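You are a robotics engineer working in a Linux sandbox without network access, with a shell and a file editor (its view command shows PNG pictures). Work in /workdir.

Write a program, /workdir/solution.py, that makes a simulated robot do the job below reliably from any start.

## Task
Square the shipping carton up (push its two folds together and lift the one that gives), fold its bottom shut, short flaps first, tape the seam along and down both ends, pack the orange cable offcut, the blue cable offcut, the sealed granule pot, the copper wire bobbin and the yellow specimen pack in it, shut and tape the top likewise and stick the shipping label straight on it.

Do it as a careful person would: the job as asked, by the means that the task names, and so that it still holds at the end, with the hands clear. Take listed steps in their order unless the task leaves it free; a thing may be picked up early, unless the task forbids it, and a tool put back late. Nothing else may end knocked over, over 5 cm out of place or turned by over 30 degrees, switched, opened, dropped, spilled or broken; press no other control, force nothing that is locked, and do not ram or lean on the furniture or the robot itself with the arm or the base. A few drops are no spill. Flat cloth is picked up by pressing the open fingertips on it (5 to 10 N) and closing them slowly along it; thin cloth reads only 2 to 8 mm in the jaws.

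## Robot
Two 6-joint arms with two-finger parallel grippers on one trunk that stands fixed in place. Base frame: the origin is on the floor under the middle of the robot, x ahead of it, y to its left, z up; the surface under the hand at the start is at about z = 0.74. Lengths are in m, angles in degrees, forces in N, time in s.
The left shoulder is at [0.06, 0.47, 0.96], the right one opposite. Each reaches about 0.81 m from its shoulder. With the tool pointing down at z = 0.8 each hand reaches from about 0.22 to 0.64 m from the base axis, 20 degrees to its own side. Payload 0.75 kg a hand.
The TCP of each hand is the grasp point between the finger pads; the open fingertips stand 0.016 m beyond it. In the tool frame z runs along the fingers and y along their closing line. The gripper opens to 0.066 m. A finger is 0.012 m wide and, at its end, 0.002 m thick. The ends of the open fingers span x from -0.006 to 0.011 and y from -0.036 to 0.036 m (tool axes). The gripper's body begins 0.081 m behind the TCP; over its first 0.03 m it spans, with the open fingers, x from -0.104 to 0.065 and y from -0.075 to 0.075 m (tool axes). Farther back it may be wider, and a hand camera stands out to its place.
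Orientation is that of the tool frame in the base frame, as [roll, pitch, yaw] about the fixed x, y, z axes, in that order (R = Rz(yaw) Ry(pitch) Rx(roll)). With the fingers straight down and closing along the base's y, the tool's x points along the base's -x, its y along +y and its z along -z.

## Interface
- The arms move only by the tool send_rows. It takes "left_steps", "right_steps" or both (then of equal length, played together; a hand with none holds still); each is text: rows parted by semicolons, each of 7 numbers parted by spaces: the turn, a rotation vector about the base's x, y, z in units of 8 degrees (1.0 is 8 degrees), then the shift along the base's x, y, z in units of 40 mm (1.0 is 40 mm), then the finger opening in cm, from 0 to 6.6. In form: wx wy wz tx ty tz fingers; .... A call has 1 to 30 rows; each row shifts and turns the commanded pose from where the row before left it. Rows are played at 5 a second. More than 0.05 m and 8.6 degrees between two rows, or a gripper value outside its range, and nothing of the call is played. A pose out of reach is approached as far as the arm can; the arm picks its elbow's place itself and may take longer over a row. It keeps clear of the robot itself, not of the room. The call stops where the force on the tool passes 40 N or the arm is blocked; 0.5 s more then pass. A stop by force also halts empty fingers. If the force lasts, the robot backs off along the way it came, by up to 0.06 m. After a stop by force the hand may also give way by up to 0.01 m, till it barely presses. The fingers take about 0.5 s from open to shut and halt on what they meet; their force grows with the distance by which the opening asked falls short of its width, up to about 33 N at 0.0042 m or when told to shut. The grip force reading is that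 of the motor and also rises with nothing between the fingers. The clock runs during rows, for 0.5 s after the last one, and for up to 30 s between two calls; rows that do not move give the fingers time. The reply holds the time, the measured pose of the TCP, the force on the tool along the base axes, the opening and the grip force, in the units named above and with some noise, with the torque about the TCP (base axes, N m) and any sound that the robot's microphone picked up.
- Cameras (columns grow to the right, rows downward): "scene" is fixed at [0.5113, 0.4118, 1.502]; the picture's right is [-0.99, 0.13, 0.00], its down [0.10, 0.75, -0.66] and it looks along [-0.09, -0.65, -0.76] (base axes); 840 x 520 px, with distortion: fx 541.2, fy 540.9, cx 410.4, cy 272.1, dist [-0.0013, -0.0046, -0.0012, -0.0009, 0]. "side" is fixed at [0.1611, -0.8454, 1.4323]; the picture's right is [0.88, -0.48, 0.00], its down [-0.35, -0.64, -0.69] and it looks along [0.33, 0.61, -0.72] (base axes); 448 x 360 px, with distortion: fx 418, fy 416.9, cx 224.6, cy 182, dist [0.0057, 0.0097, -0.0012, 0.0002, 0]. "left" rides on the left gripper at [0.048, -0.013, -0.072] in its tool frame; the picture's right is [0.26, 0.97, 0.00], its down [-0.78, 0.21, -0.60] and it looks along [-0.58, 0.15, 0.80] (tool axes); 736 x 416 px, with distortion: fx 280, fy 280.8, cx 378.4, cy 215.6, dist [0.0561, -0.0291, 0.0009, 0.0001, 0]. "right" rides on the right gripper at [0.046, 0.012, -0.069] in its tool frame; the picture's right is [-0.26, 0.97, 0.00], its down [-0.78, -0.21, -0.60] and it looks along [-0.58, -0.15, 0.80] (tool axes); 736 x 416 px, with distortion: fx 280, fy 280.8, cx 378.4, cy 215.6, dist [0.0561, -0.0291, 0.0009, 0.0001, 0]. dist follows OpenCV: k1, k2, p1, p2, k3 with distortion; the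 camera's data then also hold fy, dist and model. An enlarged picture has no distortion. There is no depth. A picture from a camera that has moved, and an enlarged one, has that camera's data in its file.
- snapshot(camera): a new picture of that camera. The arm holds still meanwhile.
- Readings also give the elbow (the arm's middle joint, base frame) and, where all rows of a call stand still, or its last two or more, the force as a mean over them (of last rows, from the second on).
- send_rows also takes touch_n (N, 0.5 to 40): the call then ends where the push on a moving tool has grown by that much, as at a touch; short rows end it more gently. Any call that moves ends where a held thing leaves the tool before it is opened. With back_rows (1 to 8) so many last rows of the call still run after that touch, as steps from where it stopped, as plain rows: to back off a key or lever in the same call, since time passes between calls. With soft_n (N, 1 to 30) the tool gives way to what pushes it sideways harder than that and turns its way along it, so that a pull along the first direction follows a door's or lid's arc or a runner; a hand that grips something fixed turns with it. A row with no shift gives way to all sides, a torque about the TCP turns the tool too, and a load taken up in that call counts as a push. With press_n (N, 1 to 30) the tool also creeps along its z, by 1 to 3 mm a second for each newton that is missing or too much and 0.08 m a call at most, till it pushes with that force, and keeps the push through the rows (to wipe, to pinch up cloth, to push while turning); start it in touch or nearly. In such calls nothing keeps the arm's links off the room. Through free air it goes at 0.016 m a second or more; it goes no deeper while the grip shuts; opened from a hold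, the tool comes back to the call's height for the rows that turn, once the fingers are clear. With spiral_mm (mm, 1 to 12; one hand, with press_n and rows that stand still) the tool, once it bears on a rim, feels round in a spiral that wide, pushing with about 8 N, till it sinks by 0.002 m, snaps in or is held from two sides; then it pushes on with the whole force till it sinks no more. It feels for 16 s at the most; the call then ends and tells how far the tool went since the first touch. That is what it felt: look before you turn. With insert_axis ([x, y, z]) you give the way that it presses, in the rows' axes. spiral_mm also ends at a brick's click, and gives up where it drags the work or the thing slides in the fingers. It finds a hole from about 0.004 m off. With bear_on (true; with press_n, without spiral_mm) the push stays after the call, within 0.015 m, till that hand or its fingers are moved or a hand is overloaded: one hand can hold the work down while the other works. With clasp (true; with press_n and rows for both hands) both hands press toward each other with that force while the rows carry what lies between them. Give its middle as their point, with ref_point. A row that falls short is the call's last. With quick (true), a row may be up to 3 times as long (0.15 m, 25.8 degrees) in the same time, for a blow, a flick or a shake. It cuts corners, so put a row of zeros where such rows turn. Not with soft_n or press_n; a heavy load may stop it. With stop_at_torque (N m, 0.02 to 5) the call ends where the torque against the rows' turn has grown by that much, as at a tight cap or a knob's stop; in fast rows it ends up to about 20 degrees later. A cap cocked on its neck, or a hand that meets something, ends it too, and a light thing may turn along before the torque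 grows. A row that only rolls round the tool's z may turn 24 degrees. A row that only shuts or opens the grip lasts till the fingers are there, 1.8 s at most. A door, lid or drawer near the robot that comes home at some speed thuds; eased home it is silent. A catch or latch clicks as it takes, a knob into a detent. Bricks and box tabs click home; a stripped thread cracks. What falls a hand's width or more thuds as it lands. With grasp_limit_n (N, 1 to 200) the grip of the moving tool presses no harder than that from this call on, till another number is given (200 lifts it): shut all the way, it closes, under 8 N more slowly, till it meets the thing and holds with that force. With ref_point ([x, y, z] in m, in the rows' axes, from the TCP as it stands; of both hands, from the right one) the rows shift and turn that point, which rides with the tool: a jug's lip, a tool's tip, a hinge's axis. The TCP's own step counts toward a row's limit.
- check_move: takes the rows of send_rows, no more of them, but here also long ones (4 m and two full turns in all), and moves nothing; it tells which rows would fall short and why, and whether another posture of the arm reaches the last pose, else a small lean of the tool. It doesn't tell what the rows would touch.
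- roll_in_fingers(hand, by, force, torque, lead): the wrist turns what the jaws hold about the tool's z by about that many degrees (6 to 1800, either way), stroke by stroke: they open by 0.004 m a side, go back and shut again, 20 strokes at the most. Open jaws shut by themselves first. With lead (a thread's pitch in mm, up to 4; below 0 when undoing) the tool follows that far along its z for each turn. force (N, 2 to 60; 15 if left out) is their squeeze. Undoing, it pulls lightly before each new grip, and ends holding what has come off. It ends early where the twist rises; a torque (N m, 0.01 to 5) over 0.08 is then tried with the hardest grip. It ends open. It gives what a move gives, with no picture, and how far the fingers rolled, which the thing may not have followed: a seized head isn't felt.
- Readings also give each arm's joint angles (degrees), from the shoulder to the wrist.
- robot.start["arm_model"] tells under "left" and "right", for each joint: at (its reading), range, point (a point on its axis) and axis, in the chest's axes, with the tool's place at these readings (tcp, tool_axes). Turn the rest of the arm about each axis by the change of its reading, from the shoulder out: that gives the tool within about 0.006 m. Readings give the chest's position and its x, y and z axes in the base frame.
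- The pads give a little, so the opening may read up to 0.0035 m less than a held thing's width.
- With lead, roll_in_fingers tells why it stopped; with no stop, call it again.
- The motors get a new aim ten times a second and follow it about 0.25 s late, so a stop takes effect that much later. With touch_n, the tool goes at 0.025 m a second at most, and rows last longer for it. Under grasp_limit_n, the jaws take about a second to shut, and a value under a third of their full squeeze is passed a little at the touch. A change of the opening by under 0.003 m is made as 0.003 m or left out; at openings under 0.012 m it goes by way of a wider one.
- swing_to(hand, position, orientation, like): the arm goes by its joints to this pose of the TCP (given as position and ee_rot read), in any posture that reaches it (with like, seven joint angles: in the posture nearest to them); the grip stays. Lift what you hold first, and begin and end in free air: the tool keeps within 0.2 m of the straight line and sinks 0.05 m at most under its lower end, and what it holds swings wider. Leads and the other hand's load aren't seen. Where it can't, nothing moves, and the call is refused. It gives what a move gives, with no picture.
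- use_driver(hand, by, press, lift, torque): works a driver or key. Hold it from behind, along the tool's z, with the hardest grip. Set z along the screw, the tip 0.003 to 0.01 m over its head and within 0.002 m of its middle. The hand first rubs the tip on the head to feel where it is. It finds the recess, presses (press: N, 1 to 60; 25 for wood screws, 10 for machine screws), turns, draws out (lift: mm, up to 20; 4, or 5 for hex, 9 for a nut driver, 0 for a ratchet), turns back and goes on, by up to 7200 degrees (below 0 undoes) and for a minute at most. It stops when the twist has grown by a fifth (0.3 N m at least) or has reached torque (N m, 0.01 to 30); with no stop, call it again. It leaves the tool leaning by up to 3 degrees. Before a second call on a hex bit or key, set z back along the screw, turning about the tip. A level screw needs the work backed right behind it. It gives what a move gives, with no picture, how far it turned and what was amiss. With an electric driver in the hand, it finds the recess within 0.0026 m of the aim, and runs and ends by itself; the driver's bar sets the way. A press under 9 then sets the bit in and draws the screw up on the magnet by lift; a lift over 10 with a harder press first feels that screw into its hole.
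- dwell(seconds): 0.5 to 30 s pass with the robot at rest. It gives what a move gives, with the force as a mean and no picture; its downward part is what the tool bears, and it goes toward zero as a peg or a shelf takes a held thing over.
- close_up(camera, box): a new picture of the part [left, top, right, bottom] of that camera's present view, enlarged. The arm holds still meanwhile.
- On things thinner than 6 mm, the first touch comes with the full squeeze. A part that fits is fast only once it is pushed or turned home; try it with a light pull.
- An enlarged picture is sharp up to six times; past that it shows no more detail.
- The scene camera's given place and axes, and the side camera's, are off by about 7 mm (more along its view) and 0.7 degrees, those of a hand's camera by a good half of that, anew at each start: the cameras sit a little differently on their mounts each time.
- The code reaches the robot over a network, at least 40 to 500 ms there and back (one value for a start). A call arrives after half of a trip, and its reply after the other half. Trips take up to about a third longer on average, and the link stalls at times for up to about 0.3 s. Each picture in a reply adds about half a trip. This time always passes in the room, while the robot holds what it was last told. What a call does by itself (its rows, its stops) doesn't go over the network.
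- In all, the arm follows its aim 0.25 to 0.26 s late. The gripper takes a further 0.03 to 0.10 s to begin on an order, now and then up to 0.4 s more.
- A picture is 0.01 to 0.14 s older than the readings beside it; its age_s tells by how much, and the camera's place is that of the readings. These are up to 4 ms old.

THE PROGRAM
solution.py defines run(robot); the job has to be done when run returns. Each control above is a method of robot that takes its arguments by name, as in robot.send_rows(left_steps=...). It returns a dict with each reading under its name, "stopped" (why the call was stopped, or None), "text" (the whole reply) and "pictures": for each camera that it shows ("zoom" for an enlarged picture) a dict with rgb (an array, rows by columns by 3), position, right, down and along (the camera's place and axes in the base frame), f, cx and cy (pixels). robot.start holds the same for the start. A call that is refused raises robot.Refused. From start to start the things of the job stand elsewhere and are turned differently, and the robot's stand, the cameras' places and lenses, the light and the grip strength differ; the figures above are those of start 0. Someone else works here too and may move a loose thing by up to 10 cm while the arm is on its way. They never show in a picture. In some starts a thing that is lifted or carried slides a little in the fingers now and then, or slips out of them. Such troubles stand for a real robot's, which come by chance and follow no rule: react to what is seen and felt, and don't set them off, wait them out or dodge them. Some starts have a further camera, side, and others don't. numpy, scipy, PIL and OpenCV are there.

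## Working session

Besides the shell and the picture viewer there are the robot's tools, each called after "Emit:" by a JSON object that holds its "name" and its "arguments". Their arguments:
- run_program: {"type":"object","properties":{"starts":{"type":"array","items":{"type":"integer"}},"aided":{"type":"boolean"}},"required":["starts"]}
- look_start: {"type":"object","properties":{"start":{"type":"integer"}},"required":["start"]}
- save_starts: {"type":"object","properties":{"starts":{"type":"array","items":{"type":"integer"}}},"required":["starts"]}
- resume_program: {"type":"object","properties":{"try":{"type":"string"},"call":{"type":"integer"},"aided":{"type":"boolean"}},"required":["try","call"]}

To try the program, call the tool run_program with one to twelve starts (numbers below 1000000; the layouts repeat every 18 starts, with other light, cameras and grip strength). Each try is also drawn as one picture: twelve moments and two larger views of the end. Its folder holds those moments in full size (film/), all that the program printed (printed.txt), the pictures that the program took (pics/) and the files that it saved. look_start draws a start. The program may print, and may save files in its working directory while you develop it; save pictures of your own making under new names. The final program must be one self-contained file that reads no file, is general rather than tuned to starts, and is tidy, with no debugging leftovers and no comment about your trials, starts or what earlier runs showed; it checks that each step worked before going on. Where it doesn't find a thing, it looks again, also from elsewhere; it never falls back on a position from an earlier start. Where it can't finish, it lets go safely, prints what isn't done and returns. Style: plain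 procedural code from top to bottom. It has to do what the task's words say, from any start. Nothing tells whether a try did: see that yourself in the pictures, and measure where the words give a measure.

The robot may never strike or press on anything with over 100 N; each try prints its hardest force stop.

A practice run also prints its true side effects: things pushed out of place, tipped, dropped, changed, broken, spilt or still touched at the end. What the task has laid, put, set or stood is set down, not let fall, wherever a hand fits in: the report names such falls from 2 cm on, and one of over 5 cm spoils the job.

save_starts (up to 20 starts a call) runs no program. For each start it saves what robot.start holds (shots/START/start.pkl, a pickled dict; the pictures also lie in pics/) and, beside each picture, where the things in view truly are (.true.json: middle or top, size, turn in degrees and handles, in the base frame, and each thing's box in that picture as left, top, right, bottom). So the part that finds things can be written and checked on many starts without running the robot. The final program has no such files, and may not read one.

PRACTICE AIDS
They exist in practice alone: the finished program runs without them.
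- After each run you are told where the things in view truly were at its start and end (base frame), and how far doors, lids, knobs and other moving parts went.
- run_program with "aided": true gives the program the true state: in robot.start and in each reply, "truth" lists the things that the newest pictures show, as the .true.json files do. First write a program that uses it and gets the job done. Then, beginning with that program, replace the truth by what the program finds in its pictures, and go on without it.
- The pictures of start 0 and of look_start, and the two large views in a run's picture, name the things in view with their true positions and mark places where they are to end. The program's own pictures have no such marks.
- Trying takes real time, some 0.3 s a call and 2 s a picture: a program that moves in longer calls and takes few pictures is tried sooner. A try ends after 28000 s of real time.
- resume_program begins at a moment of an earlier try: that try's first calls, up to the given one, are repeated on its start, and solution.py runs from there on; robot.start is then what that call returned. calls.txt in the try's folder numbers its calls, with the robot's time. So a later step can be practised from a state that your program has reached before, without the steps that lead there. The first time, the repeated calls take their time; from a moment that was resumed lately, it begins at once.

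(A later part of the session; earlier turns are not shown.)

```bash
cd /workdir && wc -l src/*.py && cat src/h_square.py
```

```text
  278 src/a_motion.py
  183 src/b_vision.py
  217 src/c_things.py
  111 src/d_room.py
  120 src/dev.py
   77 src/e_survey.py
  197 src/f_items.py
  123 src/g_carton.py
  213 src/h_square.py
   67 src/i_flaps.py
  168 src/j_tape.py
   63 src/k_pack.py
  101 src/l_label.py
   63 src/z_run.py
 1981 total


# ---------------------------------------------------------------- squaring the carton up

FOLD, SHORT_WALL = 0.2055, 0.17  # from the flat carton's middle to its folds; from a fold to the next crease
LAST_PUSH = 0.05  # how far the left hand pushes its fold on, to bring the walls upright
GYRATION = 0.125  # of the flat carton, on the table
LYING_CLASP, FLIP_HEIGHT = TABLE + 0.13, TABLE + 0.23


def knife(p, az, tilt, gap, finger=1):
    """The waypoint with one finger above the other and the lower one's tip at p, or with finger -1 the upper one's."""
    R = max((tool(az, tilt, roll) for roll in (90, -90)), key=lambda R: -R[0, 0])
    return tip_at(p + R[:, 1] * np.sign(R[2, 1]) * finger * (gap / 2 + 0.001), R, gap)


def at_folds(flat, z):
    """Waypoints that put the shut left hand before the left fold, and the right hand's upper fingertip before the raised right one."""
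    middle, e = at_height(flat, z), heading(flat[2])
    return {"left": knife(middle - e * (FOLD + 0.014), flat[2], 33, 0), "right": knife(middle + e * (FOLD + 0.023), flat[2] + 180, 35, 0.013)}


def tube_of(flat):
    """The carton that a flat one opens into."""
    return np.r_[flat[:2] - heading(flat[2])[:2] * (SHORT_WALL / 2 - LAST_PUSH), flat[2], np.zeros(5)]


def squaring_place():
    """The place for the flat carton that leaves most room for opening it, when it leans over its left fold, and for turning it over."""
    cloud = obstacles("flat", *ITEMS)

    def worth(flat):
        point = at_height(tube_of(flat), LYING_CLASP)
        poses = [*at_folds(flat, TABLE + 0.02).items(), *clasp_on(point, flat[2], 90, 90, 0.025).items(),
                 *clasp_on(at_height(point, FLIP_HEIGHT), flat[2], 90, 180).items()]
        along, across, up = ((cloud - at_height(flat, TABLE)) @ rot(Z, flat[2])).T
        beside = np.max([np.abs(across) - 0.137, along - FOLD, 0.7 * (-FOLD - np.clip(up - LAST_PUSH, 0, 0.08) - along)], 0).min()
        least = min(beside, flat[0] - S["edge"] - 0.035, margin(poses, cloud), 0.025)
        return least - 0.03 * np.linalg.norm((flat - [0.35, -0.3, -90]) * [1, 1, 0.004])

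    return max(map(A, product(np.arange(0.32, 0.42, 0.01), np.arange(-0.38, -0.14, 0.01), range(-99, -77, 3))), key=worth)


def drag_plan(flat, goal):
    """Where on the flat carton to press, in which orientation, and to which pose to draw it next.

    Drawn at a point beside the line of its middle it turns; a turn may so need a longer way than the goal asks for."""
    cloud = obstacles("flat", "platform")
    for share, turn, extra, ahead in product((1, 0.7, 0.4), (1, 0.5, 0), (0, 0.03, -0.03, 0.06, -0.06, 0.1), (0.03, 0, 0.07, -0.03)):
        step = (goal - flat) * [share, share, turn] + Y * extra
        way = np.linalg.norm(step[:2]) + 1e-6
        spot = A([ahead, -GYRATION ** 2 * np.radians(step[2]) / way, 0.011]) @ rot(Z, azimuth(step) - flat[2] - step[2] / 2).T
        if (np.abs(spot[:2]) < (0.15, 0.09)).all() and apart(frame(*flat + step)(filled(FLAT, 0.02)), cloud) > 0.01:
            R = press_on("right", "flat", OPEN, [frame(*at)(spot) for at in (flat, flat + step)])
            if R is not None:
                return spot, R, flat + step
    raise Failed("there is no room to draw the flat carton")


def drag_flat(goal):
    """Slide the flat carton to its place under the fingertips."""
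    for tries in range(8):
        see_flat()
        flat = S["at"]["flat"]
        if np.linalg.norm((flat - goal) * [1, 1, 0.0025]) < 0.008 + 0.003 * tries:
            return
        spot, R, target = drag_plan(flat, goal)
        way = [tip_at(frame(*at)(spot) - Z * 7 * give("right", frame(*at)(spot)), rot(Z, at[2] - (flat[2] + target[2]) / 2) @ R, OPEN) for at in (flat, target)]
        travel(right=(at_height(way[0][0], TABLE + 0.055), *way[0][1:]))
        move("right", *way, step=0.008, turn=2)
        move("right", shifted("right", at_height(S["aim"]["right"][0] - pose("right")[0], 0)), step=0.004)
        move("right", shifted("right", Z * 0.06), step=0.02)
        note("flat", target)
    raise Failed("the flat carton could not be drawn to where both hands reach it")


def open_flat():
    """Push the folds together and lift the right one, over and past the upright, since the creases spring back."""
    flat = S["at"]["flat"]
    e = heading(flat[2])
    travel(**at_folds(flat, TABLE + 0.025))
    settle(**at_folds(flat, TABLE + 0.025))
    together([at_folds(flat, TABLE - 0.002)], step=0.006)
    go(left=[shifted("left", e * 0.013 - Z * 0.001)], right=[shifted("right", -e * 0.027)], step=0.004)
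    (start, R), hinge = pose("right"), at_height(flat, TABLE + 0.007) + e * (FOLD - SHORT_WALL - 0.004 + LAST_PUSH)
    depth = 13 * give("right", hinge)

    def swing(w):
        return e * cos(w) + Z * sin(w)

    def lifting(w, gap=0.013):
        return start + SHORT_WALL * (swing(w) - swing(2)) - 0.006 * swing(w) + R[:, 1] * np.sign(R[2, 1]) * (gap - 0.013) / 2, None, gap

    def on_top(first, last, depth):
        """The upper fingertip presses on the top wall, so that the carton cannot slide away; the lower one lies behind the fold."""
        return [knife(hinge + SHORT_WALL * swing(w) - 0.026 * e - depth * Z, flat[2] + 180, 13, 0.032, -1)
                for w in np.linspace(first, last, int(abs(last - first) / 2) + 1)]

    pushing = knife(at_height(flat, TABLE + 0.005) + e * (LAST_PUSH + 0.002 - FOLD), flat[2], 45, 0)
    if (move("right", *map(lifting, range(4, 73, 2)), *(lifting(72, gap) for gap in (0.019, 0.025, 0.032)), hold=2)
            or go(left=[pushing], right=on_top(90, 90, depth), step=0.004, turn=1.5, hold=2)):
        move("right", (start + e * 0.04 + Z * 0.025, R, OPEN), step=0.008)
        return False
    depth += np.clip(depth - (pose("right")[0] - S["aim"]["right"][0])[2], -0.005, 0.006)
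    move("right", *on_top(90, 90, depth), hold=2)
    move("left", shifted("left", -e * 0.06 + Z * 0.04), shifted("left", -e * 0.15 + Z * 0.12), step=0.025)
    move("right", *on_top(90, 133, depth))
    wait(25)
    move("right", *on_top(133, 90, depth - 0.007))
    move("right", shifted("right", Z * 0.04 + e * 0.03), step=0.006)
    note_carton(tube_of(flat), "lying")
    if sees_carton(loose=2):
        return True
    del S["clouds"]["carton"]
    note("flat", flat)
    return False


# ---------------------------------------------------------------- turning it over and moving it

def work_place():
    return A([np.clip(S["edge"] + 0.115, 0.35, 0.385), -0.17, -47])


def standing_place(y, keys):
    """A place near y for the carton to stand squarely before the robot, with room for the hands at the clasps that keys gives for it."""
    cloud = obstacles("carton", *ITEMS)

    def worth(place):
        body = filled(carton_parts(np.r_[place, np.zeros(5)], "upright")[0], 0.03)
        hands = margin([pair for key in keys(place) for pair in clasp_on(*key, 0.015).items()], cloud)
        return min(hands, apart(body, cloud), place[0] - S["edge"] - 0.06, 0.025) - 0.05 * np.linalg.norm(place[:2] - [work_place()[0], y])

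    return max((A([x, y + dy, -90]) for x in np.arange(0.3, 0.4, 0.015) for dy in np.arange(-0.08, 0.11, 0.02)), key=worth)


def stand_bottom_up():
    """Clasp the lying carton and turn its bottom flaps up."""
    rise = LYING_CLASP - MIDDLE["lying"]

    def standing(place):
        return [(at_height(place, z) + X * rise, -90, 90, 180) for z in (FLIP_HEIGHT, MIDDLE["bottom up"] + OFF_MIDDLE - 0.002)]

    for _ in range(3):
        (centre, az, e, n), lying = carton_axes(), S["box"]
        place, point = standing_place(-0.17, standing), at_height(centre, LYING_CLASP) - e * rise * sin(lying[3]) - n * OFF_MIDDLE
        carry([(point, az, 90, 90), *((at_height(point, FLIP_HEIGHT), az, 90, spin) for spin in (90, 180)), *standing(place)], FIRM)
        note_carton(np.r_[place, lying[3], 0, 0, 0, 0], "bottom up")
        if sees_carton(loose=3):
            return
        note_carton(lying, "lying")
        see_carton(loose=2)
    raise Failed("the carton could not be stood on its top flaps")


def flap_grips(box, splay, gap, lift=0):
    """Waypoints that put both hands' fingers astride the upper short flaps, with these bent outward by splay."""
    grips = {}
    for hand, side in (("left", -1), ("right", 1)):
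        out = side * heading(box[2] + box[3])
        hinge = at_height(box, carton_top() - 0.006 + lift) + side * heading(box[2]) * (HALF_LENGTH - 0.002)
        R = max((tool(azimuth(-out), SPLAY, roll) for roll in (90, -90)), key=lambda R: -R[0, 0])
        grips[hand] = tip_at(hinge + 0.06 * (Z * cos(splay[hand]) + out * sin(splay[hand])), R, gap)
    return grips


def carry_to(place):
    """Lift the standing carton by its short flaps and set it down at another place, with its walls square."""
    for _ in range(4):
        box, goal, splayed = S["box"][:4], np.r_[place, 0], {h: SPLAY for h in HANDS}
        now = {"left": -S["box"][5], "right": -S["box"][4]}
        travel(**flap_grips(box, now, OPEN, 0.05))
        settle(**flap_grips(box, now, OPEN, 0.05))
        together([flap_grips(box, now, OPEN), flap_grips(box, splayed, 0.04), flap_grips(box, splayed, 0)], step=0.008, hold=4)
        way = [flap_grips(box + (goal - box) * k, splayed, 0, 0.02) for k in np.linspace(0, 1, 9)]
        together([*way, flap_grips(goal, splayed, 0, -0.001)], step=0.008, turn=3, hold=1)
        together([flap_grips(goal, splayed, 0.06)] * 3 + [flap_grips(goal, splayed, 0.06, 0.06)], step=0.015)
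        note_carton(np.r_[goal, -SPLAY / 2, -SPLAY / 2, S["box"][6:]])
        see_carton(loose=10)
        if np.linalg.norm((S["box"][:4] - goal) * [1, 1, 0.003, 0.004]) < 0.022:
            return
    raise Failed("the carton could not be put in place")


def slide_to(place, within=0.022):
    """Clasp the standing carton by its end walls and slide it to another place."""
    for _ in range(4):
        if np.linalg.norm((S["box"][:3] - place) * [1, 1, 0.003]) < within:
            return
        carry([(at_height(at, MIDDLE[S["stance"]]), at[2], STEEP_TILT, 0) for at in (S["box"], place)], LIGHT)
        note_carton(np.r_[place, S["box"][3:]])
        see_carton(loose=3)


def stand_upright():
    """Slide the carton round until it stands squarely before the robot, clasp it and turn its taped bottom down."""
    def turning(place):
        high, start, end = [at_height(place, z) for z in (FLIP_HEIGHT - 0.01, MIDDLE["bottom up"] - OFF_MIDDLE, MIDDLE["upright"] + OFF_MIDDLE - 0.002)]
        return [(start, place[2], LOW_TILT, 180), (high, place[2], 90, 180), (high, place[2], 90, 0), (end, place[2], LOW_TILT, 0)]

    for _ in range(3):
        place = standing_place(-0.22, turning)
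        clear_table(place[1] + 0.31)
        slide_to(place)
        before = S["box"]
        carry(turning(before), FIRM)
        note_carton(np.r_[before[:3], np.zeros(5)], "upright")
        if sees_carton(loose=5) and is_taped_below():
            return
        note_carton(before, "bottom up")
        if not (sees_carton(loose=3) and is_taped()):
            break
    raise Failed("the carton could not be stood on its taped bottom")
```

```bash
cd /workdir && diff /tmp/src_099/h_square.py src/h_square.py; for f in src/*.py; do b=$(basename $f); cmp -s $f /tmp/src_099/$b || echo DIFF $b; done; cat b.sh; cat dev/s1.py; cat dev/s2.py; cat dev/t_sq2.py
```

```text
5a6
> LAST_PUSH = 0.05  # how far the left hand pushes its fold on, to bring the walls upright
16,19c17,20
< def at_folds(flat, clear, z):
<     """Waypoints that put the shut left hand at the left fold, and the slightly open right hand at the right one."""
<     middle, reach = at_height(flat, z), heading(flat[2]) * (FOLD + clear)
<     return {"left": knife(middle - reach, flat[2], 33, 0), "right": knife(middle + reach, flat[2] + 180, 35, 0.013)}
---
> def at_folds(flat, z):
>     """Waypoints that put the shut left hand before the left fold, and the right hand's upper fingertip before the raised right one."""
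>     middle, e = at_height(flat, z), heading(flat[2])
>     return {"left": knife(middle - e * (FOLD + 0.014), flat[2], 33, 0), "right": knife(middle + e * (FOLD + 0.023), flat[2] + 180, 35, 0.013)}
22c23
< def tube_of(flat, skew=0):
---
> def tube_of(flat):
24c25
<     return np.r_[flat[:2] - heading(flat[2])[:2] * (0.085 + HALF_WIDTH * sin(skew)), flat[2], skew, 0, 0, 0, 0]
---
>     return np.r_[flat[:2] - heading(flat[2])[:2] * (SHORT_WALL / 2 - LAST_PUSH), flat[2], np.zeros(5)]
33c34
<         poses = [*at_folds(flat, 0.015, TABLE + 0.02).items(), *clasp_on(point, flat[2], 90, 90, 0.025).items(),
---
>         poses = [*at_folds(flat, TABLE + 0.02).items(), *clasp_on(point, flat[2], 90, 90, 0.025).items(),
36c37
<         beside = np.max([np.abs(across) - 0.137, along - FOLD, 0.7 * (-FOLD - np.minimum(up, 0.13) - along)], 0).min()
---
>         beside = np.max([np.abs(across) - 0.137, along - FOLD, 0.7 * (-FOLD - np.clip(up - LAST_PUSH, 0, 0.08) - along)], 0).min()
80,84c81,86
<     travel(**at_folds(flat, 0.015, TABLE + 0.025))
<     settle(**at_folds(flat, 0.015, TABLE + 0.025))
<     together([at_folds(flat, 0.015, TABLE - 0.002)], step=0.006)
<     go(left=[shifted("left", e * 0.014 - Z * 0.001)], right=[shifted("right", -e * 0.019)], step=0.004)
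<     start, hinge = pose("right")[0], at_height(flat, TABLE + 0.007) + e * (FOLD - SHORT_WALL - 0.004)
---
>     travel(**at_folds(flat, TABLE + 0.025))
>     settle(**at_folds(flat, TABLE + 0.025))
>     together([at_folds(flat, TABLE - 0.002)], step=0.006)
>     go(left=[shifted("left", e * 0.013 - Z * 0.001)], right=[shifted("right", -e * 0.027)], step=0.004)
>     (start, R), hinge = pose("right"), at_height(flat, TABLE + 0.007) + e * (FOLD - SHORT_WALL - 0.004 + LAST_PUSH)
>     depth = 13 * give("right", hinge)
88a91,93
>     def lifting(w, gap=0.013):
>         return start + SHORT_WALL * (swing(w) - swing(2)) - 0.006 * swing(w) + R[:, 1] * np.sign(R[2, 1]) * (gap - 0.013) / 2, None, gap
> 
90,91c95,96
<         """The upper fingertip presses on the top wall, so that the carton cannot slide away; the lower finger lies behind the fold."""
<         return [knife(hinge + SHORT_WALL * swing(w) - 0.024 * e - depth * Z, flat[2] + 180, np.interp(w, (84, 130), (35, 12)), 0.032, -1)
---
>         """The upper fingertip presses on the top wall, so that the carton cannot slide away; the lower one lies behind the fold."""
>         return [knife(hinge + SHORT_WALL * swing(w) - 0.026 * e - depth * Z, flat[2] + 180, 13, 0.032, -1)
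94,100c99,107
<     move("right", *[(start + SHORT_WALL * (swing(w) - swing(2)) - 0.006 * swing(w),) for w in range(4, 67, 2)])
<     p, R = S["aim"]["right"]
<     move("right", *[(p + R[:, 1] * np.sign(R[2, 1]) * (gap - 0.013) / 2, R, gap) for gap in (0.019, 0.025, 0.032)], hold=2)
<     depth = 0.004 + 15 * give("right", hinge)
<     move("right", *on_top(74, 74, depth), step=0.004, hold=2)
<     move("left", shifted("left", -e * 0.06 + Z * 0.03), shifted("left", -e * 0.14 + Z * 0.1), step=0.025)
<     move("right", *on_top(74, 133, depth))
---
>     pushing = knife(at_height(flat, TABLE + 0.005) + e * (LAST_PUSH + 0.002 - FOLD), flat[2], 45, 0)
>     if (move("right", *map(lifting, range(4, 73, 2)), *(lifting(72, gap) for gap in (0.019, 0.025, 0.032)), hold=2)
>             or go(left=[pushing], right=on_top(90, 90, depth), step=0.004, turn=1.5, hold=2)):
>         move("right", (start + e * 0.04 + Z * 0.025, R, OPEN), step=0.008)
>         return False
>     depth += np.clip(depth - (pose("right")[0] - S["aim"]["right"][0])[2], -0.005, 0.006)
>     move("right", *on_top(90, 90, depth), hold=2)
>     move("left", shifted("left", -e * 0.06 + Z * 0.04), shifted("left", -e * 0.15 + Z * 0.12), step=0.025)
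>     move("right", *on_top(90, 133, depth))
102c109
<     move("right", *on_top(133, 90, 0.006))
---
>     move("right", *on_top(133, 90, depth - 0.007))
DIFF dev.py
DIFF h_square.py
#!/bin/bash
# build an experiment: b.sh files...
cd /workdir; cat src/[a-z]_*.py src/dev.py "$@" > solution.py; python3 -m py_compile solution.py
def inside():
    c,a,e,n=carton_axes(); S['tag']='inside'; look_from('right',*vantage('right',around(c,0.09),-90 if abs(a+90)<20 else a,82))
    print('   IN',*['%s(%s)'%(k.split()[-1][:3],f3(A(t['centre']-c-Z*TABLE)@rot(Z,a))) for k in ITEMS for t in [truth(k)] if t and np.linalg.norm((t['centre']-c)[:2])<0.14]); carton()
def lab():
    t=S_TRUTH.get('shipping label'); c=S_TRUTH.get('shipping carton')
    if t and c: print('   L',t['centre'],'off',wrap(t['yaw']-c['yaw'],90),'tilt',t['tilt'],t['foot_top_z'])
STEPS=[('survey',survey),('opened',square_up),('stood',stand_bottom_up),('atwork',lambda:carry_to(work_place())),
 ('longs',shut_flaps),('pics',tape_up),('upright',stand_upright),*[('p'+k.split()[0],lambda k=k:pack(k)) for k in ITEMS],('atwork2',lambda:(carry_to(work_place()),inside())),('longs2',shut_flaps),('pics2',tape_up),
 ('label',stick_label),('end',lambda:(check_label(),lab()))]
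_drag=drag_flat
def drag_flat(goal): mark('cleared'); print('goal',goal); _drag(goal); mark('dragged')
def run(robot): stages(robot,STEPS); clear_hands()
_mv=move
_g2=go
def go(**o):
    r=_g2(**o)
    if "open_flat" in (sys._getframe(1).f_code.co_name,sys._getframe(2).f_code.co_name) and sys._getframe(1).f_code.co_name not in("travel","settle"):
        if ZOOM: zoomat('right',fingertips('right'),0.04)
        else: snap('scene')
        show('o'); t=truth('shipping carton'); print('      wall',wall(),t and t['centre'])
    return r
ZOOM=False
STEPS=STEPS[:2]
def run(robot): stages(robot,STEPS)
def move(hand,*way,**o):
    if len(way)==38 and SPLIT:
        for a,b in((0,6),(6,11),(11,16),(16,22),(22,35),(35,38)):
            r=go(**{hand:list(way[a:b])},**o)
            if r: return r
        return None
    return go(**{hand:list(way)},**o)
SPLIT=True
exec(open('dev/t_sq.py').read().split("if __name__")[0])
def parts(flat,cloud,lt=33):
    point = at_height(tube_of(flat), LYING_CLASP); e=heading(flat[2]); m=at_height(flat,TABLE)
    L=knife(m - e * (FOLD + 0.014), flat[2], lt, 0); Rr=knife(m + e * (FOLD + 0.023), flat[2] + 180, 35, 0.013)
    P=knife(at_height(flat, TABLE + 0.005) + e * (LAST_PUSH + 0.002 - FOLD), flat[2], 45, 0)
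    along, across, up = ((cloud - at_height(flat, TABLE)) @ rot(Z, flat[2])).T
    beside = np.max([np.abs(across) - 0.137, along - FOLD, 0.7 * (-FOLD - np.clip(up - LAST_PUSH, 0, 0.08) - along)], 0).min()
    return A([beside, flat[0] - S["edge"] - 0.035, margin([('left',L),('left',P)],cloud), margin([('right',Rr)],cloud),margin(clasp_on(point, flat[2], 90, 90, 0.025).items(),cloud),margin(clasp_on(at_height(point, FLIP_HEIGHT), flat[2], 90, 180).items(),cloud)])
for run in ('099_start64','093_start63','099_start66','099_start67'):
    state(run,'survey'); cloud=obstacles('flat',*ITEMS); print(run,S['at'][GUN],S['at']['label'],S['edge'])
    for lt in (33,24):
        C=[(parts(f,cloud,lt),f) for f in map(A,product(np.arange(0.32,0.42,0.02),np.arange(-0.38,-0.12,0.02),range(-102,-74,6)))]
        C.sort(key=lambda c:-c[0].min())
        for p,f in C[:3]: print('  ',lt,f3(f[:2]),f[2],f3(p))
```

```bash
cd /workdir && cat src/a_motion.py src/d_room.py
```

```text
import re
from itertools import islice, product

import cv2
import numpy as np
from scipy.spatial import cKDTree
from scipy.spatial.transform import Rotation

A = np.array
X, Y, Z = np.eye(3)
DOWN = np.diag([-1.0, 1.0, -1.0])
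TABLE = 0.74
HANDS = ("left", "right")
SHOULDER = {"left": A([0.06, 0.47, 0.96]), "right": A([0.06, -0.47, 0.96])}
UPPER_ARM, UPPER_ARM_OFFSET, FOREARM, WRIST = 0.3058, 11.22, 0.300, 0.1997
FOLDED, STRETCH = 0.16, 0.598
FRICTION_BAND = A([0.22, 0.82, 0.48, 0.26, 0.28, 0.26])
TIP = 0.016
OPEN = 0.066

S = {}  # the robot, its last reply, the commanded poses and openings, and what is known of the scene


class Failed(Exception):
    """A step could not be done."""


# ---------------------------------------------------------------- geometry

def unit(v):
    return A(v, float) / np.linalg.norm(v)


def rot(axis, deg):
    return Rotation.from_rotvec(unit(axis) * np.radians(deg)).as_matrix()


def turned(degs):
    return Rotation.from_rotvec(np.radians(degs)).as_matrix()


def heading(deg):
    return rot(Z, deg)[:, 0]


def azimuth(v):
    return np.degrees(np.arctan2(v[1], v[0]))


def wrap(deg, period=360):
    return (deg + period / 2) % period - period / 2


def sin(deg):
    return np.sin(np.radians(deg))


def cos(deg):
    return np.cos(np.radians(deg))


def at_height(p, z):
    return A([p[0], p[1], z])


def turn_between(R1, R2):
    return np.degrees(Rotation.from_matrix(R2 @ R1.T).as_rotvec())


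def tool(az, tilt=0, roll=0):
    """Fingers down, swung by tilt toward the azimuth az, then rolled about themselves."""
    return rot(Z, az) @ rot(Y, -tilt) @ DOWN @ rot(Z, roll)


def tip_at(p, R, gap=None):
    """The waypoint that puts the middle of the fingertips at p."""
    return A(p, float) - TIP * R[:, 2], R, gap


def joints_for(hand, p, R):
    """The six joint angles for a TCP pose, and the distance from shoulder to wrist."""
    d = A(p) - WRIST * R[:, 2] - SHOULDER[hand]
    span = np.linalg.norm(d)
    s = min(span, UPPER_ARM + FOREARM - 1e-6)
    rise = np.degrees(np.arctan2(d[2], np.hypot(d[0], d[1])))
    up = rise + np.degrees(np.arccos(np.clip((UPPER_ARM ** 2 + s * s - FOREARM ** 2) / (2 * UPPER_ARM * s), -1, 1)))
    pitch = -np.degrees(np.arctan2(s * sin(rise) - UPPER_ARM * sin(up), s * cos(rise) - UPPER_ARM * cos(up)))
    q1, q2 = azimuth(d), 90 - up - UPPER_ARM_OFFSET
    wrist = (rot(Z, q1) @ rot(Y, pitch)).T @ R @ tool(0, 90).T
    return A([q1, q2, pitch - q2 + 90, *Rotation.from_matrix(wrist).as_euler("XYX", degrees=True)]), span


def pose_for(hand, q):
    """The TCP pose at six joint angles."""
    fore = rot(Z, q[0]) @ rot(Y, q[1] + q[2] - 90)
    R = fore @ Rotation.from_euler("XYX", q[3:], degrees=True).as_matrix() @ tool(0, 90)
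    upper = rot(Z, q[0]) @ rot(Y, q[1] + UPPER_ARM_OFFSET) @ Z
    return SHOULDER[hand] + UPPER_ARM * upper + FOREARM * fore[:, 0] + WRIST * R[:, 2], R


def leeway(hand, p, R):
    """How far a pose lies within the arm's range; a degree of a joint counts as 2 mm."""
    q, span = joints_for(hand, p, R)
    q = wrap(q - S["error"][hand][:6])
    return min(STRETCH - span, span - FOLDED, min(70 - q[1], 174 - abs(q[3]), q[4] - 4, 126 - q[4], 174 - abs(q[5])) / 500)


def reaches(hand, p, R):
    return leeway(hand, p, R) > 0.015


# ---------------------------------------------------------------- motion

def bent(hand, p, R, joints, shift):
    """A TCP pose after each joint has turned on a little and the arm's foot has shifted."""
    q = joints_for(hand, p, R)[0]
    (p0, R0), (p1, R1) = pose_for(hand, q), pose_for(hand, q + joints)
    return p + p1 - p0 + shift, R1 @ R0.T @ R


def reading(hand):
    reply = S["reply"]
    return A(reply[hand + "_position"]), Rotation.from_euler("xyz", reply[hand + "_ee_rot"], degrees=True).as_matrix()


def pose(hand):
    """The true TCP pose: the reading, put right by the arm's calibration."""
    return bent(hand, *reading(hand), S["error"][hand][:6], S["error"][hand][6:9])


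def fingertips(hand):
    p, R = pose(hand)
    return p + TIP * R[:, 2]


def opening(hand):
    return S["reply"][hand + "_finger_gap"]


def shifted(hand, d, R=None, gap=None):
    """The waypoint that lies d from the pose aimed at."""
    return S["aim"][hand][0] + A(d, float), R, gap


def lead(hand, before, p, R, slack):
    """The command that brings the tool to (p, R): friction keeps each joint behind its command, so it is led by that much."""
    q = joints_for(hand, p, R)[0]
    band = FRICTION_BAND * [1, np.linalg.norm((p - WRIST * R[:, 2] - SHOULDER[hand])[:2]) / 0.35, 1, 1, 1, 1]
    slack = np.clip(slack + 8 * wrap(q - joints_for(hand, *before)[0]), -band, band)
    return bent(hand, p, R, slack - S["error"][hand][:6], -S["error"][hand][6:9]), slack


def restart(hand):
    """After a stop the robot takes the measured pose for its command."""
    S["aim"][hand], S["command"][hand], S["slack"][hand], S["bias"][hand] = pose(hand), reading(hand), np.zeros(6), (np.zeros(3), np.eye(3))


def rebase(hand):
    """In free air the tool is where it reads: go on from there. Half of a shift is put down to drift of the command."""
    S["aim"][hand] = pose(hand)
    (p, R), (q, Q) = lead(hand, pose(hand), *pose(hand), S["slack"][hand])[0], S["command"][hand]
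    S["command"][hand], S["bias"][hand] = ((p + q) / 2, Q), ((q - p) / 2, R.T @ Q)


def straighten(hand):
    """Turn the command on by as much as the tool's orientation stays behind its aim."""
    shift, turn = S["bias"][hand]
    S["bias"][hand] = shift, turn @ pose(hand)[1].T @ S["aim"][hand][1]


def unstretched(hand, p, R):
    """A command that leaves the elbow bent, since a straight one may go over to the wrong side."""
    d = p - WRIST * R[:, 2] - SHOULDER[hand]
    return p - unit(d) * max(0, np.linalg.norm(d) - STRETCH - 0.003), R


def in_steps(ways, step, turn, hold):
    """Cut waypoints (position, orientation, opening; None keeps one) into steps of one row each."""
    steps = {h: [(*S["aim"][h], S["gap"][h])] for h in ways}
    for i in range(max(map(len, ways.values()))):
        legs = {}
        for h, way in ways.items():
            now, point = steps[h][-1], [*way[min(i, len(way) - 1)], None, None]
            p, R, gap = [now[k] if point[k] is None else point[k] for k in range(3)]
            legs[h] = now, A(p) - now[0], turn_between(now[1], R), gap
        n = max(1, *(int(np.ceil(max(np.linalg.norm(d) / step, np.linalg.norm(w) / turn) - 1e-6)) for _, d, w, _ in legs.values()))
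        for h, (now, d, w, gap) in legs.items():
            steps[h] += [(now[0] + d * k / n, turned(w * k / n) @ now[1], gap) for k in range(1, n + 1)]
    return {h: way[1:] + way[-1:] * hold for h, way in steps.items()}


def rows_for(hand, steps):
    """The rows for these steps, and the aim, command, slack and opening after each."""
    aim, command, slack = S["aim"][hand], S["command"][hand], S["slack"][hand]
    rows, states = [], []
    for p, R, gap in steps:
        led, slack = lead(hand, aim, p, R, slack)
        wanted = unstretched(hand, led[0] + S["bias"][hand][0], led[1] @ S["bias"][hand][1])
        d, w = wanted[0] - command[0], turn_between(command[1], wanted[1])
        d, w = d / max(1, np.linalg.norm(d) / 0.049), w / max(1, np.linalg.norm(w) / 8.5)
        aim, command = (p, R), (command[0] + d, turned(w) @ command[1])
        rows.append(A([*(w / 8), *(d / 0.04), min(6.6, gap * 100)]))
        states.append((aim, command, slack, gap))
    return rows, states


def go(step=0.04, turn=8, hold=0, left=None, right=None, **options):
    """Play waypoints for one hand or both. Gives None, or why the move ended early."""
    steps = in_steps({h: way for h, way in zip(HANDS, (left, right)) if way}, step, turn, hold)
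    for first in range(0, len(next(iter(steps.values()))), 30):
        plan = {h: rows_for(h, steps[h][first:first + 30]) for h in steps}
        text = {h + "_steps": ";".join(" ".join("%.5f" % v for v in row) for row in plan[h][0]) for h in plan}
        reply = S["reply"] = S["robot"].send_rows(**text, **options)
        S["heard"] += " ".join(re.findall(r"heard: (.*)", reply["text"]))
        short = re.search(r"(left|right) hand out of reach[^\n]*", reply["text"])
        why = reply["stopped"] or (short and short.group(0))
        row = why and re.search(r"row (\d+)", why)
        for h, (rows, states) in plan.items():
            last = min(int(row.group(1)), len(rows)) - 1 if row else -1
            S["aim"][h], S["command"][h], S["slack"][h], S["gap"][h] = states[last]
            if why and "row's line" in why:
                way = rows[last][3:6] / max(1e-9, np.linalg.norm(rows[last][3:6]))
                for key, now in (("aim", pose(h)[0]), ("command", reading(h)[0]), ("bias", 0)):
                    p, R = S[key][h]
                    S[key][h] = p + way * ((now - p) @ way), R
            elif reply["stopped"] or (short and short.group(1) == h):
                restart(h)
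        if why:
            return why
    return None


def move(hand, *way, **options):
    return go(**{hand: list(way)}, **options)


def grip(hand, gap, hold=3, **options):
    return move(hand, (None, None, gap), hold=hold, **options)


def wait(seconds):
    S["reply"] = S["robot"].dwell(seconds=seconds)


def touch(hand, d, force=8):
    """Move by d until the fingers meet something; true if they did. The joints' friction is taken up first, lest it pass for a touch."""
    end = shifted(hand, d)
    return bool(move(hand, shifted(hand, unit(d) * 0.006), step=0.003) or move(hand, end, step=0.004, touch_n=force))


def settle(within=0.003, **goals):
    """In free air, bring one hand or both exactly to a waypoint."""
    for _ in range(3):
        for h in goals:
            rebase(h)
        off = {h: [goal] for h, goal in goals.items() if np.linalg.norm(goal[0] - pose(h)[0]) > within
               or (len(goal) > 1 and np.linalg.norm(turn_between(pose(h)[1], goal[1])) > 1.5)}
        if not off or go(step=0.01, turn=3, **off):
            return


def arc(hand, start, p, R, gap=None):
    """Waypoints through free air: the wrist joints turn evenly while the TCP goes in a straight line."""
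    error, way = S["error"][hand][:6], []
    q0, q1 = [wrap(joints_for(hand, *end)[0] - error) + error for end in (start[:2], (p, R))]
    for k in np.linspace(0, 1, int(max(np.abs(q1 - q0).max() / 8, np.linalg.norm(p - start[0]) / 0.04)) + 2)[1:]:
        by_joints, facing = pose_for(hand, q0 + (q1 - q0) * k)
        straight = start[0] + (A(p) - start[0]) * k
        way.append((straight if leeway(hand, straight, facing) > 0 else by_joints, facing, gap))
    return way


def begin(robot):
    S.update({key: {} for key in ("aim", "command", "slack", "bias", "gap", "error", "grey", "fingers", "eye", "at", "clouds", "load")})
    S.update(robot=robot, reply=robot.start, heard="", packed=[])
    for hand in HANDS:
        S["error"][hand], S["gap"][hand] = np.zeros(15), opening(hand)
        restart(hand)


# ---------------------------------------------------------------- room to move

# the boxes that hold the gripper's rail, its cameras and the wrist, in the tool frame
BODY = A([[(-0.028, -0.075, -0.125), (0.028, 0.075, -0.07)], [(-0.104, -0.035, -0.14), (0.065, 0.035, -0.078)],
          [(-0.05, -0.05, -0.26), (0.05, 0.05, -0.12)]])
BODY_CORNERS = np.concatenate([block(*box.T) for box in BODY])
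PLATFORM = block((0.14, PLATFORM_FRONT), (-0.6, 0.6), (TABLE, PLATFORM_TOP))
REST = {"left": (A([0.27, 0.3, 1.08]), tool(0), OPEN), "right": (A([0.27, -0.55, 1.08]), tool(0), OPEN)}


def obstacles(*without):
    """Points on all known things but the named ones."""
    return np.concatenate([cloud for name, cloud in S["clouds"].items() if name not in without])


def apart(points, cloud):
    return cKDTree(cloud).query(points)[0].min()


def room(p, R, gap, cloud):
    """How far the hand at this pose is from a cloud of points, and its body from the table."""
    q = (cloud[np.abs(cloud - p + 0.1 * R[:, 2]).max(1) < 0.22] - p) @ R
    back = np.clip((TIP - q[:, 2]) / 0.075, 0, 1)
    fingers = np.max([np.abs(q[:, 0] - 0.002) - 0.009 - 0.006 * back, np.abs(q[:, 1]) - gap / 2 - 0.003 - 0.033 * back, np.abs(q[:, 2] + 0.03) - 0.046], 0)
    body = np.maximum(BODY[:, :1] - q, q - BODY[:, 1:]).max(2)
    return min(fingers.min(initial=0.1), body.min(initial=0.1), p[2] + (BODY_CORNERS @ R[2]).min() - TABLE)


def margin(poses, cloud):
    """The least leeway and room of some (hand, waypoint) pairs."""
    return min(min(leeway(h, p, R), room(p, R, gap, cloud) + 0.005) for h, (p, R, gap) in poses)


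def raised(hand, p, R, z):
    """The point above p at height z, drawn toward the shoulder until the arm reaches it."""
    p = at_height(p, max(z, p[2]))
    for _ in range(12):
        p = p + at_height(SHOULDER[hand] - p, 0) * 0.03 * (joints_for(hand, p, R)[1] > STRETCH - 0.012)
    return p, R


def route(hand, p, R, gap=None):
    """Waypoints to a pose that keep the hand and its load clear of all known things, with no more of a detour than need be."""
    ends, cloud, load = [S["aim"][hand], (A(p), R)], obstacles(), S["load"].get(hand)
    tree = load is not None and cKDTree(cloud)

    def clear(q, Q):
        return min(room(q, Q, S["gap"][hand] if gap is None else gap, cloud), tree.query(q + load @ Q.T)[0].min() if tree else 1)

    def lack(q, Q, _):
        """How much room and leeway a waypoint lacks. Near its ends a way may pass as closely as they lie."""
        wanted = min(0.025, *(close + 0.15 * np.linalg.norm(np.r_[q - e, turn_between(Q, E) / 500]) for (e, E), close in zip(ends, at_ends)))
        return max(0, wanted - clear(q, Q)), max(0, least_leeway - leeway(hand, q, Q))

    at_ends, least_leeway = [clear(*end) - 0.003 for end in ends], min(0.006, *(leeway(hand, *end) - 0.003 for end in ends))
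    low, high = sorted(e[2] for e, _ in ends)
    levels, best = [low + rise for rise in (0.06, 0.12, 0.2) if low + rise < high] + [high + rise for rise in (0, 0.04, 0.08, 0.13, 0.19, 0.26)], (9, None)
    for level, back in [(None, 0), *product(levels, (0, 0.07))]:
        backed = [(e - back * E[:, 2] * reaches(hand, e - back * E[:, 2], E), E) for e, E in ends]
        stops = ends if level is None else [ends[0], backed[0], *(raised(hand, *end, level) for end in backed), backed[1], ends[1]]
        way = [point for a, b in zip(stops, stops[1:]) if a[1] is not b[1] or b is ends[1] or np.any(a[0] != b[0]) for point in arc(hand, a, *b, gap)]
        worst = np.max([lack(*point) for point in way], 0).sum()
        if worst == 0:
            return way
        best = min(best, (worst + len(way) / 5000, way), key=lambda tried: tried[0])
    return best[1]


def travel(left=None, right=None):
    """Take one hand or both through free air to a waypoint, if need be by way of their rest. Gives None, or why they did not get there."""
    goals = {h: point for h, point in zip(HANDS, (left, right)) if point}
    for by_rest in (False, False, True):
        if by_rest:
            go(**{h: route(h, *REST[h][:2]) for h in goals})
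        why = go(**{h: route(h, *point) for h, point in goals.items()})
        if not why or "out of reach" not in why:
            break
    if not why:
        for h in goals:
            rebase(h)
    return why


def vantage(hand, points, az=None, slope=55):
    """A free waypoint from which the hand's camera has these points in sight, looking about toward az and down by slope."""
    points = points[::len(points) // 60 + 1]
    target, eye, cloud, ways = (points.min(0) + points.max(0)) / 2, S["eye"][hand], obstacles(), []
    az = azimuth(target - SHOULDER[hand]) if az is None else az
    for turn, steeper, aside in product(range(-45, 46, 15), (-20, -10, 0, 10, 20), (2, 10, 18)):
        R, sight = tool(az + turn, 54 - slope - steeper + aside), heading(az + turn) * cos(slope + steeper) - Z * sin(slope + steeper)
        for distance in (0.22, 0.28, 0.34, 0.4, 0.46, 0.52, 0.58):
            view = dict(eye, given=(target - distance * sight, R @ eye["given"][1]))
            pixels = project(view, points)[None]
            worth = 2 * in_frame(view, pixels).mean() + in_sight(view, pixels).mean() - abs(turn) / 300 - abs(steeper) / 200 - 0.6 * distance
            ways.append((worth, view["given"][0] - R @ eye["given"][0], R))
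    for _, p, R in sorted(ways, key=lambda way: -way[0]):
        if p[0] > 0.2 and p[2] > 0.86 and reaches(hand, p, R) and room(p, R, OPEN, cloud) > 0.03:
            return p, R, OPEN
    return REST[hand]


def around(place, size):
    """Points on the table around a place."""
    return plan_grid(place[0] + A([-size, size]), place[1] + A([-size, size]), TABLE + 0.02, size / 3).reshape(-1, 3)


def look_from(hand, p, R, gap=OPEN):
    travel(**{hand: (A(p), R, gap)})
    return look(hand)
```

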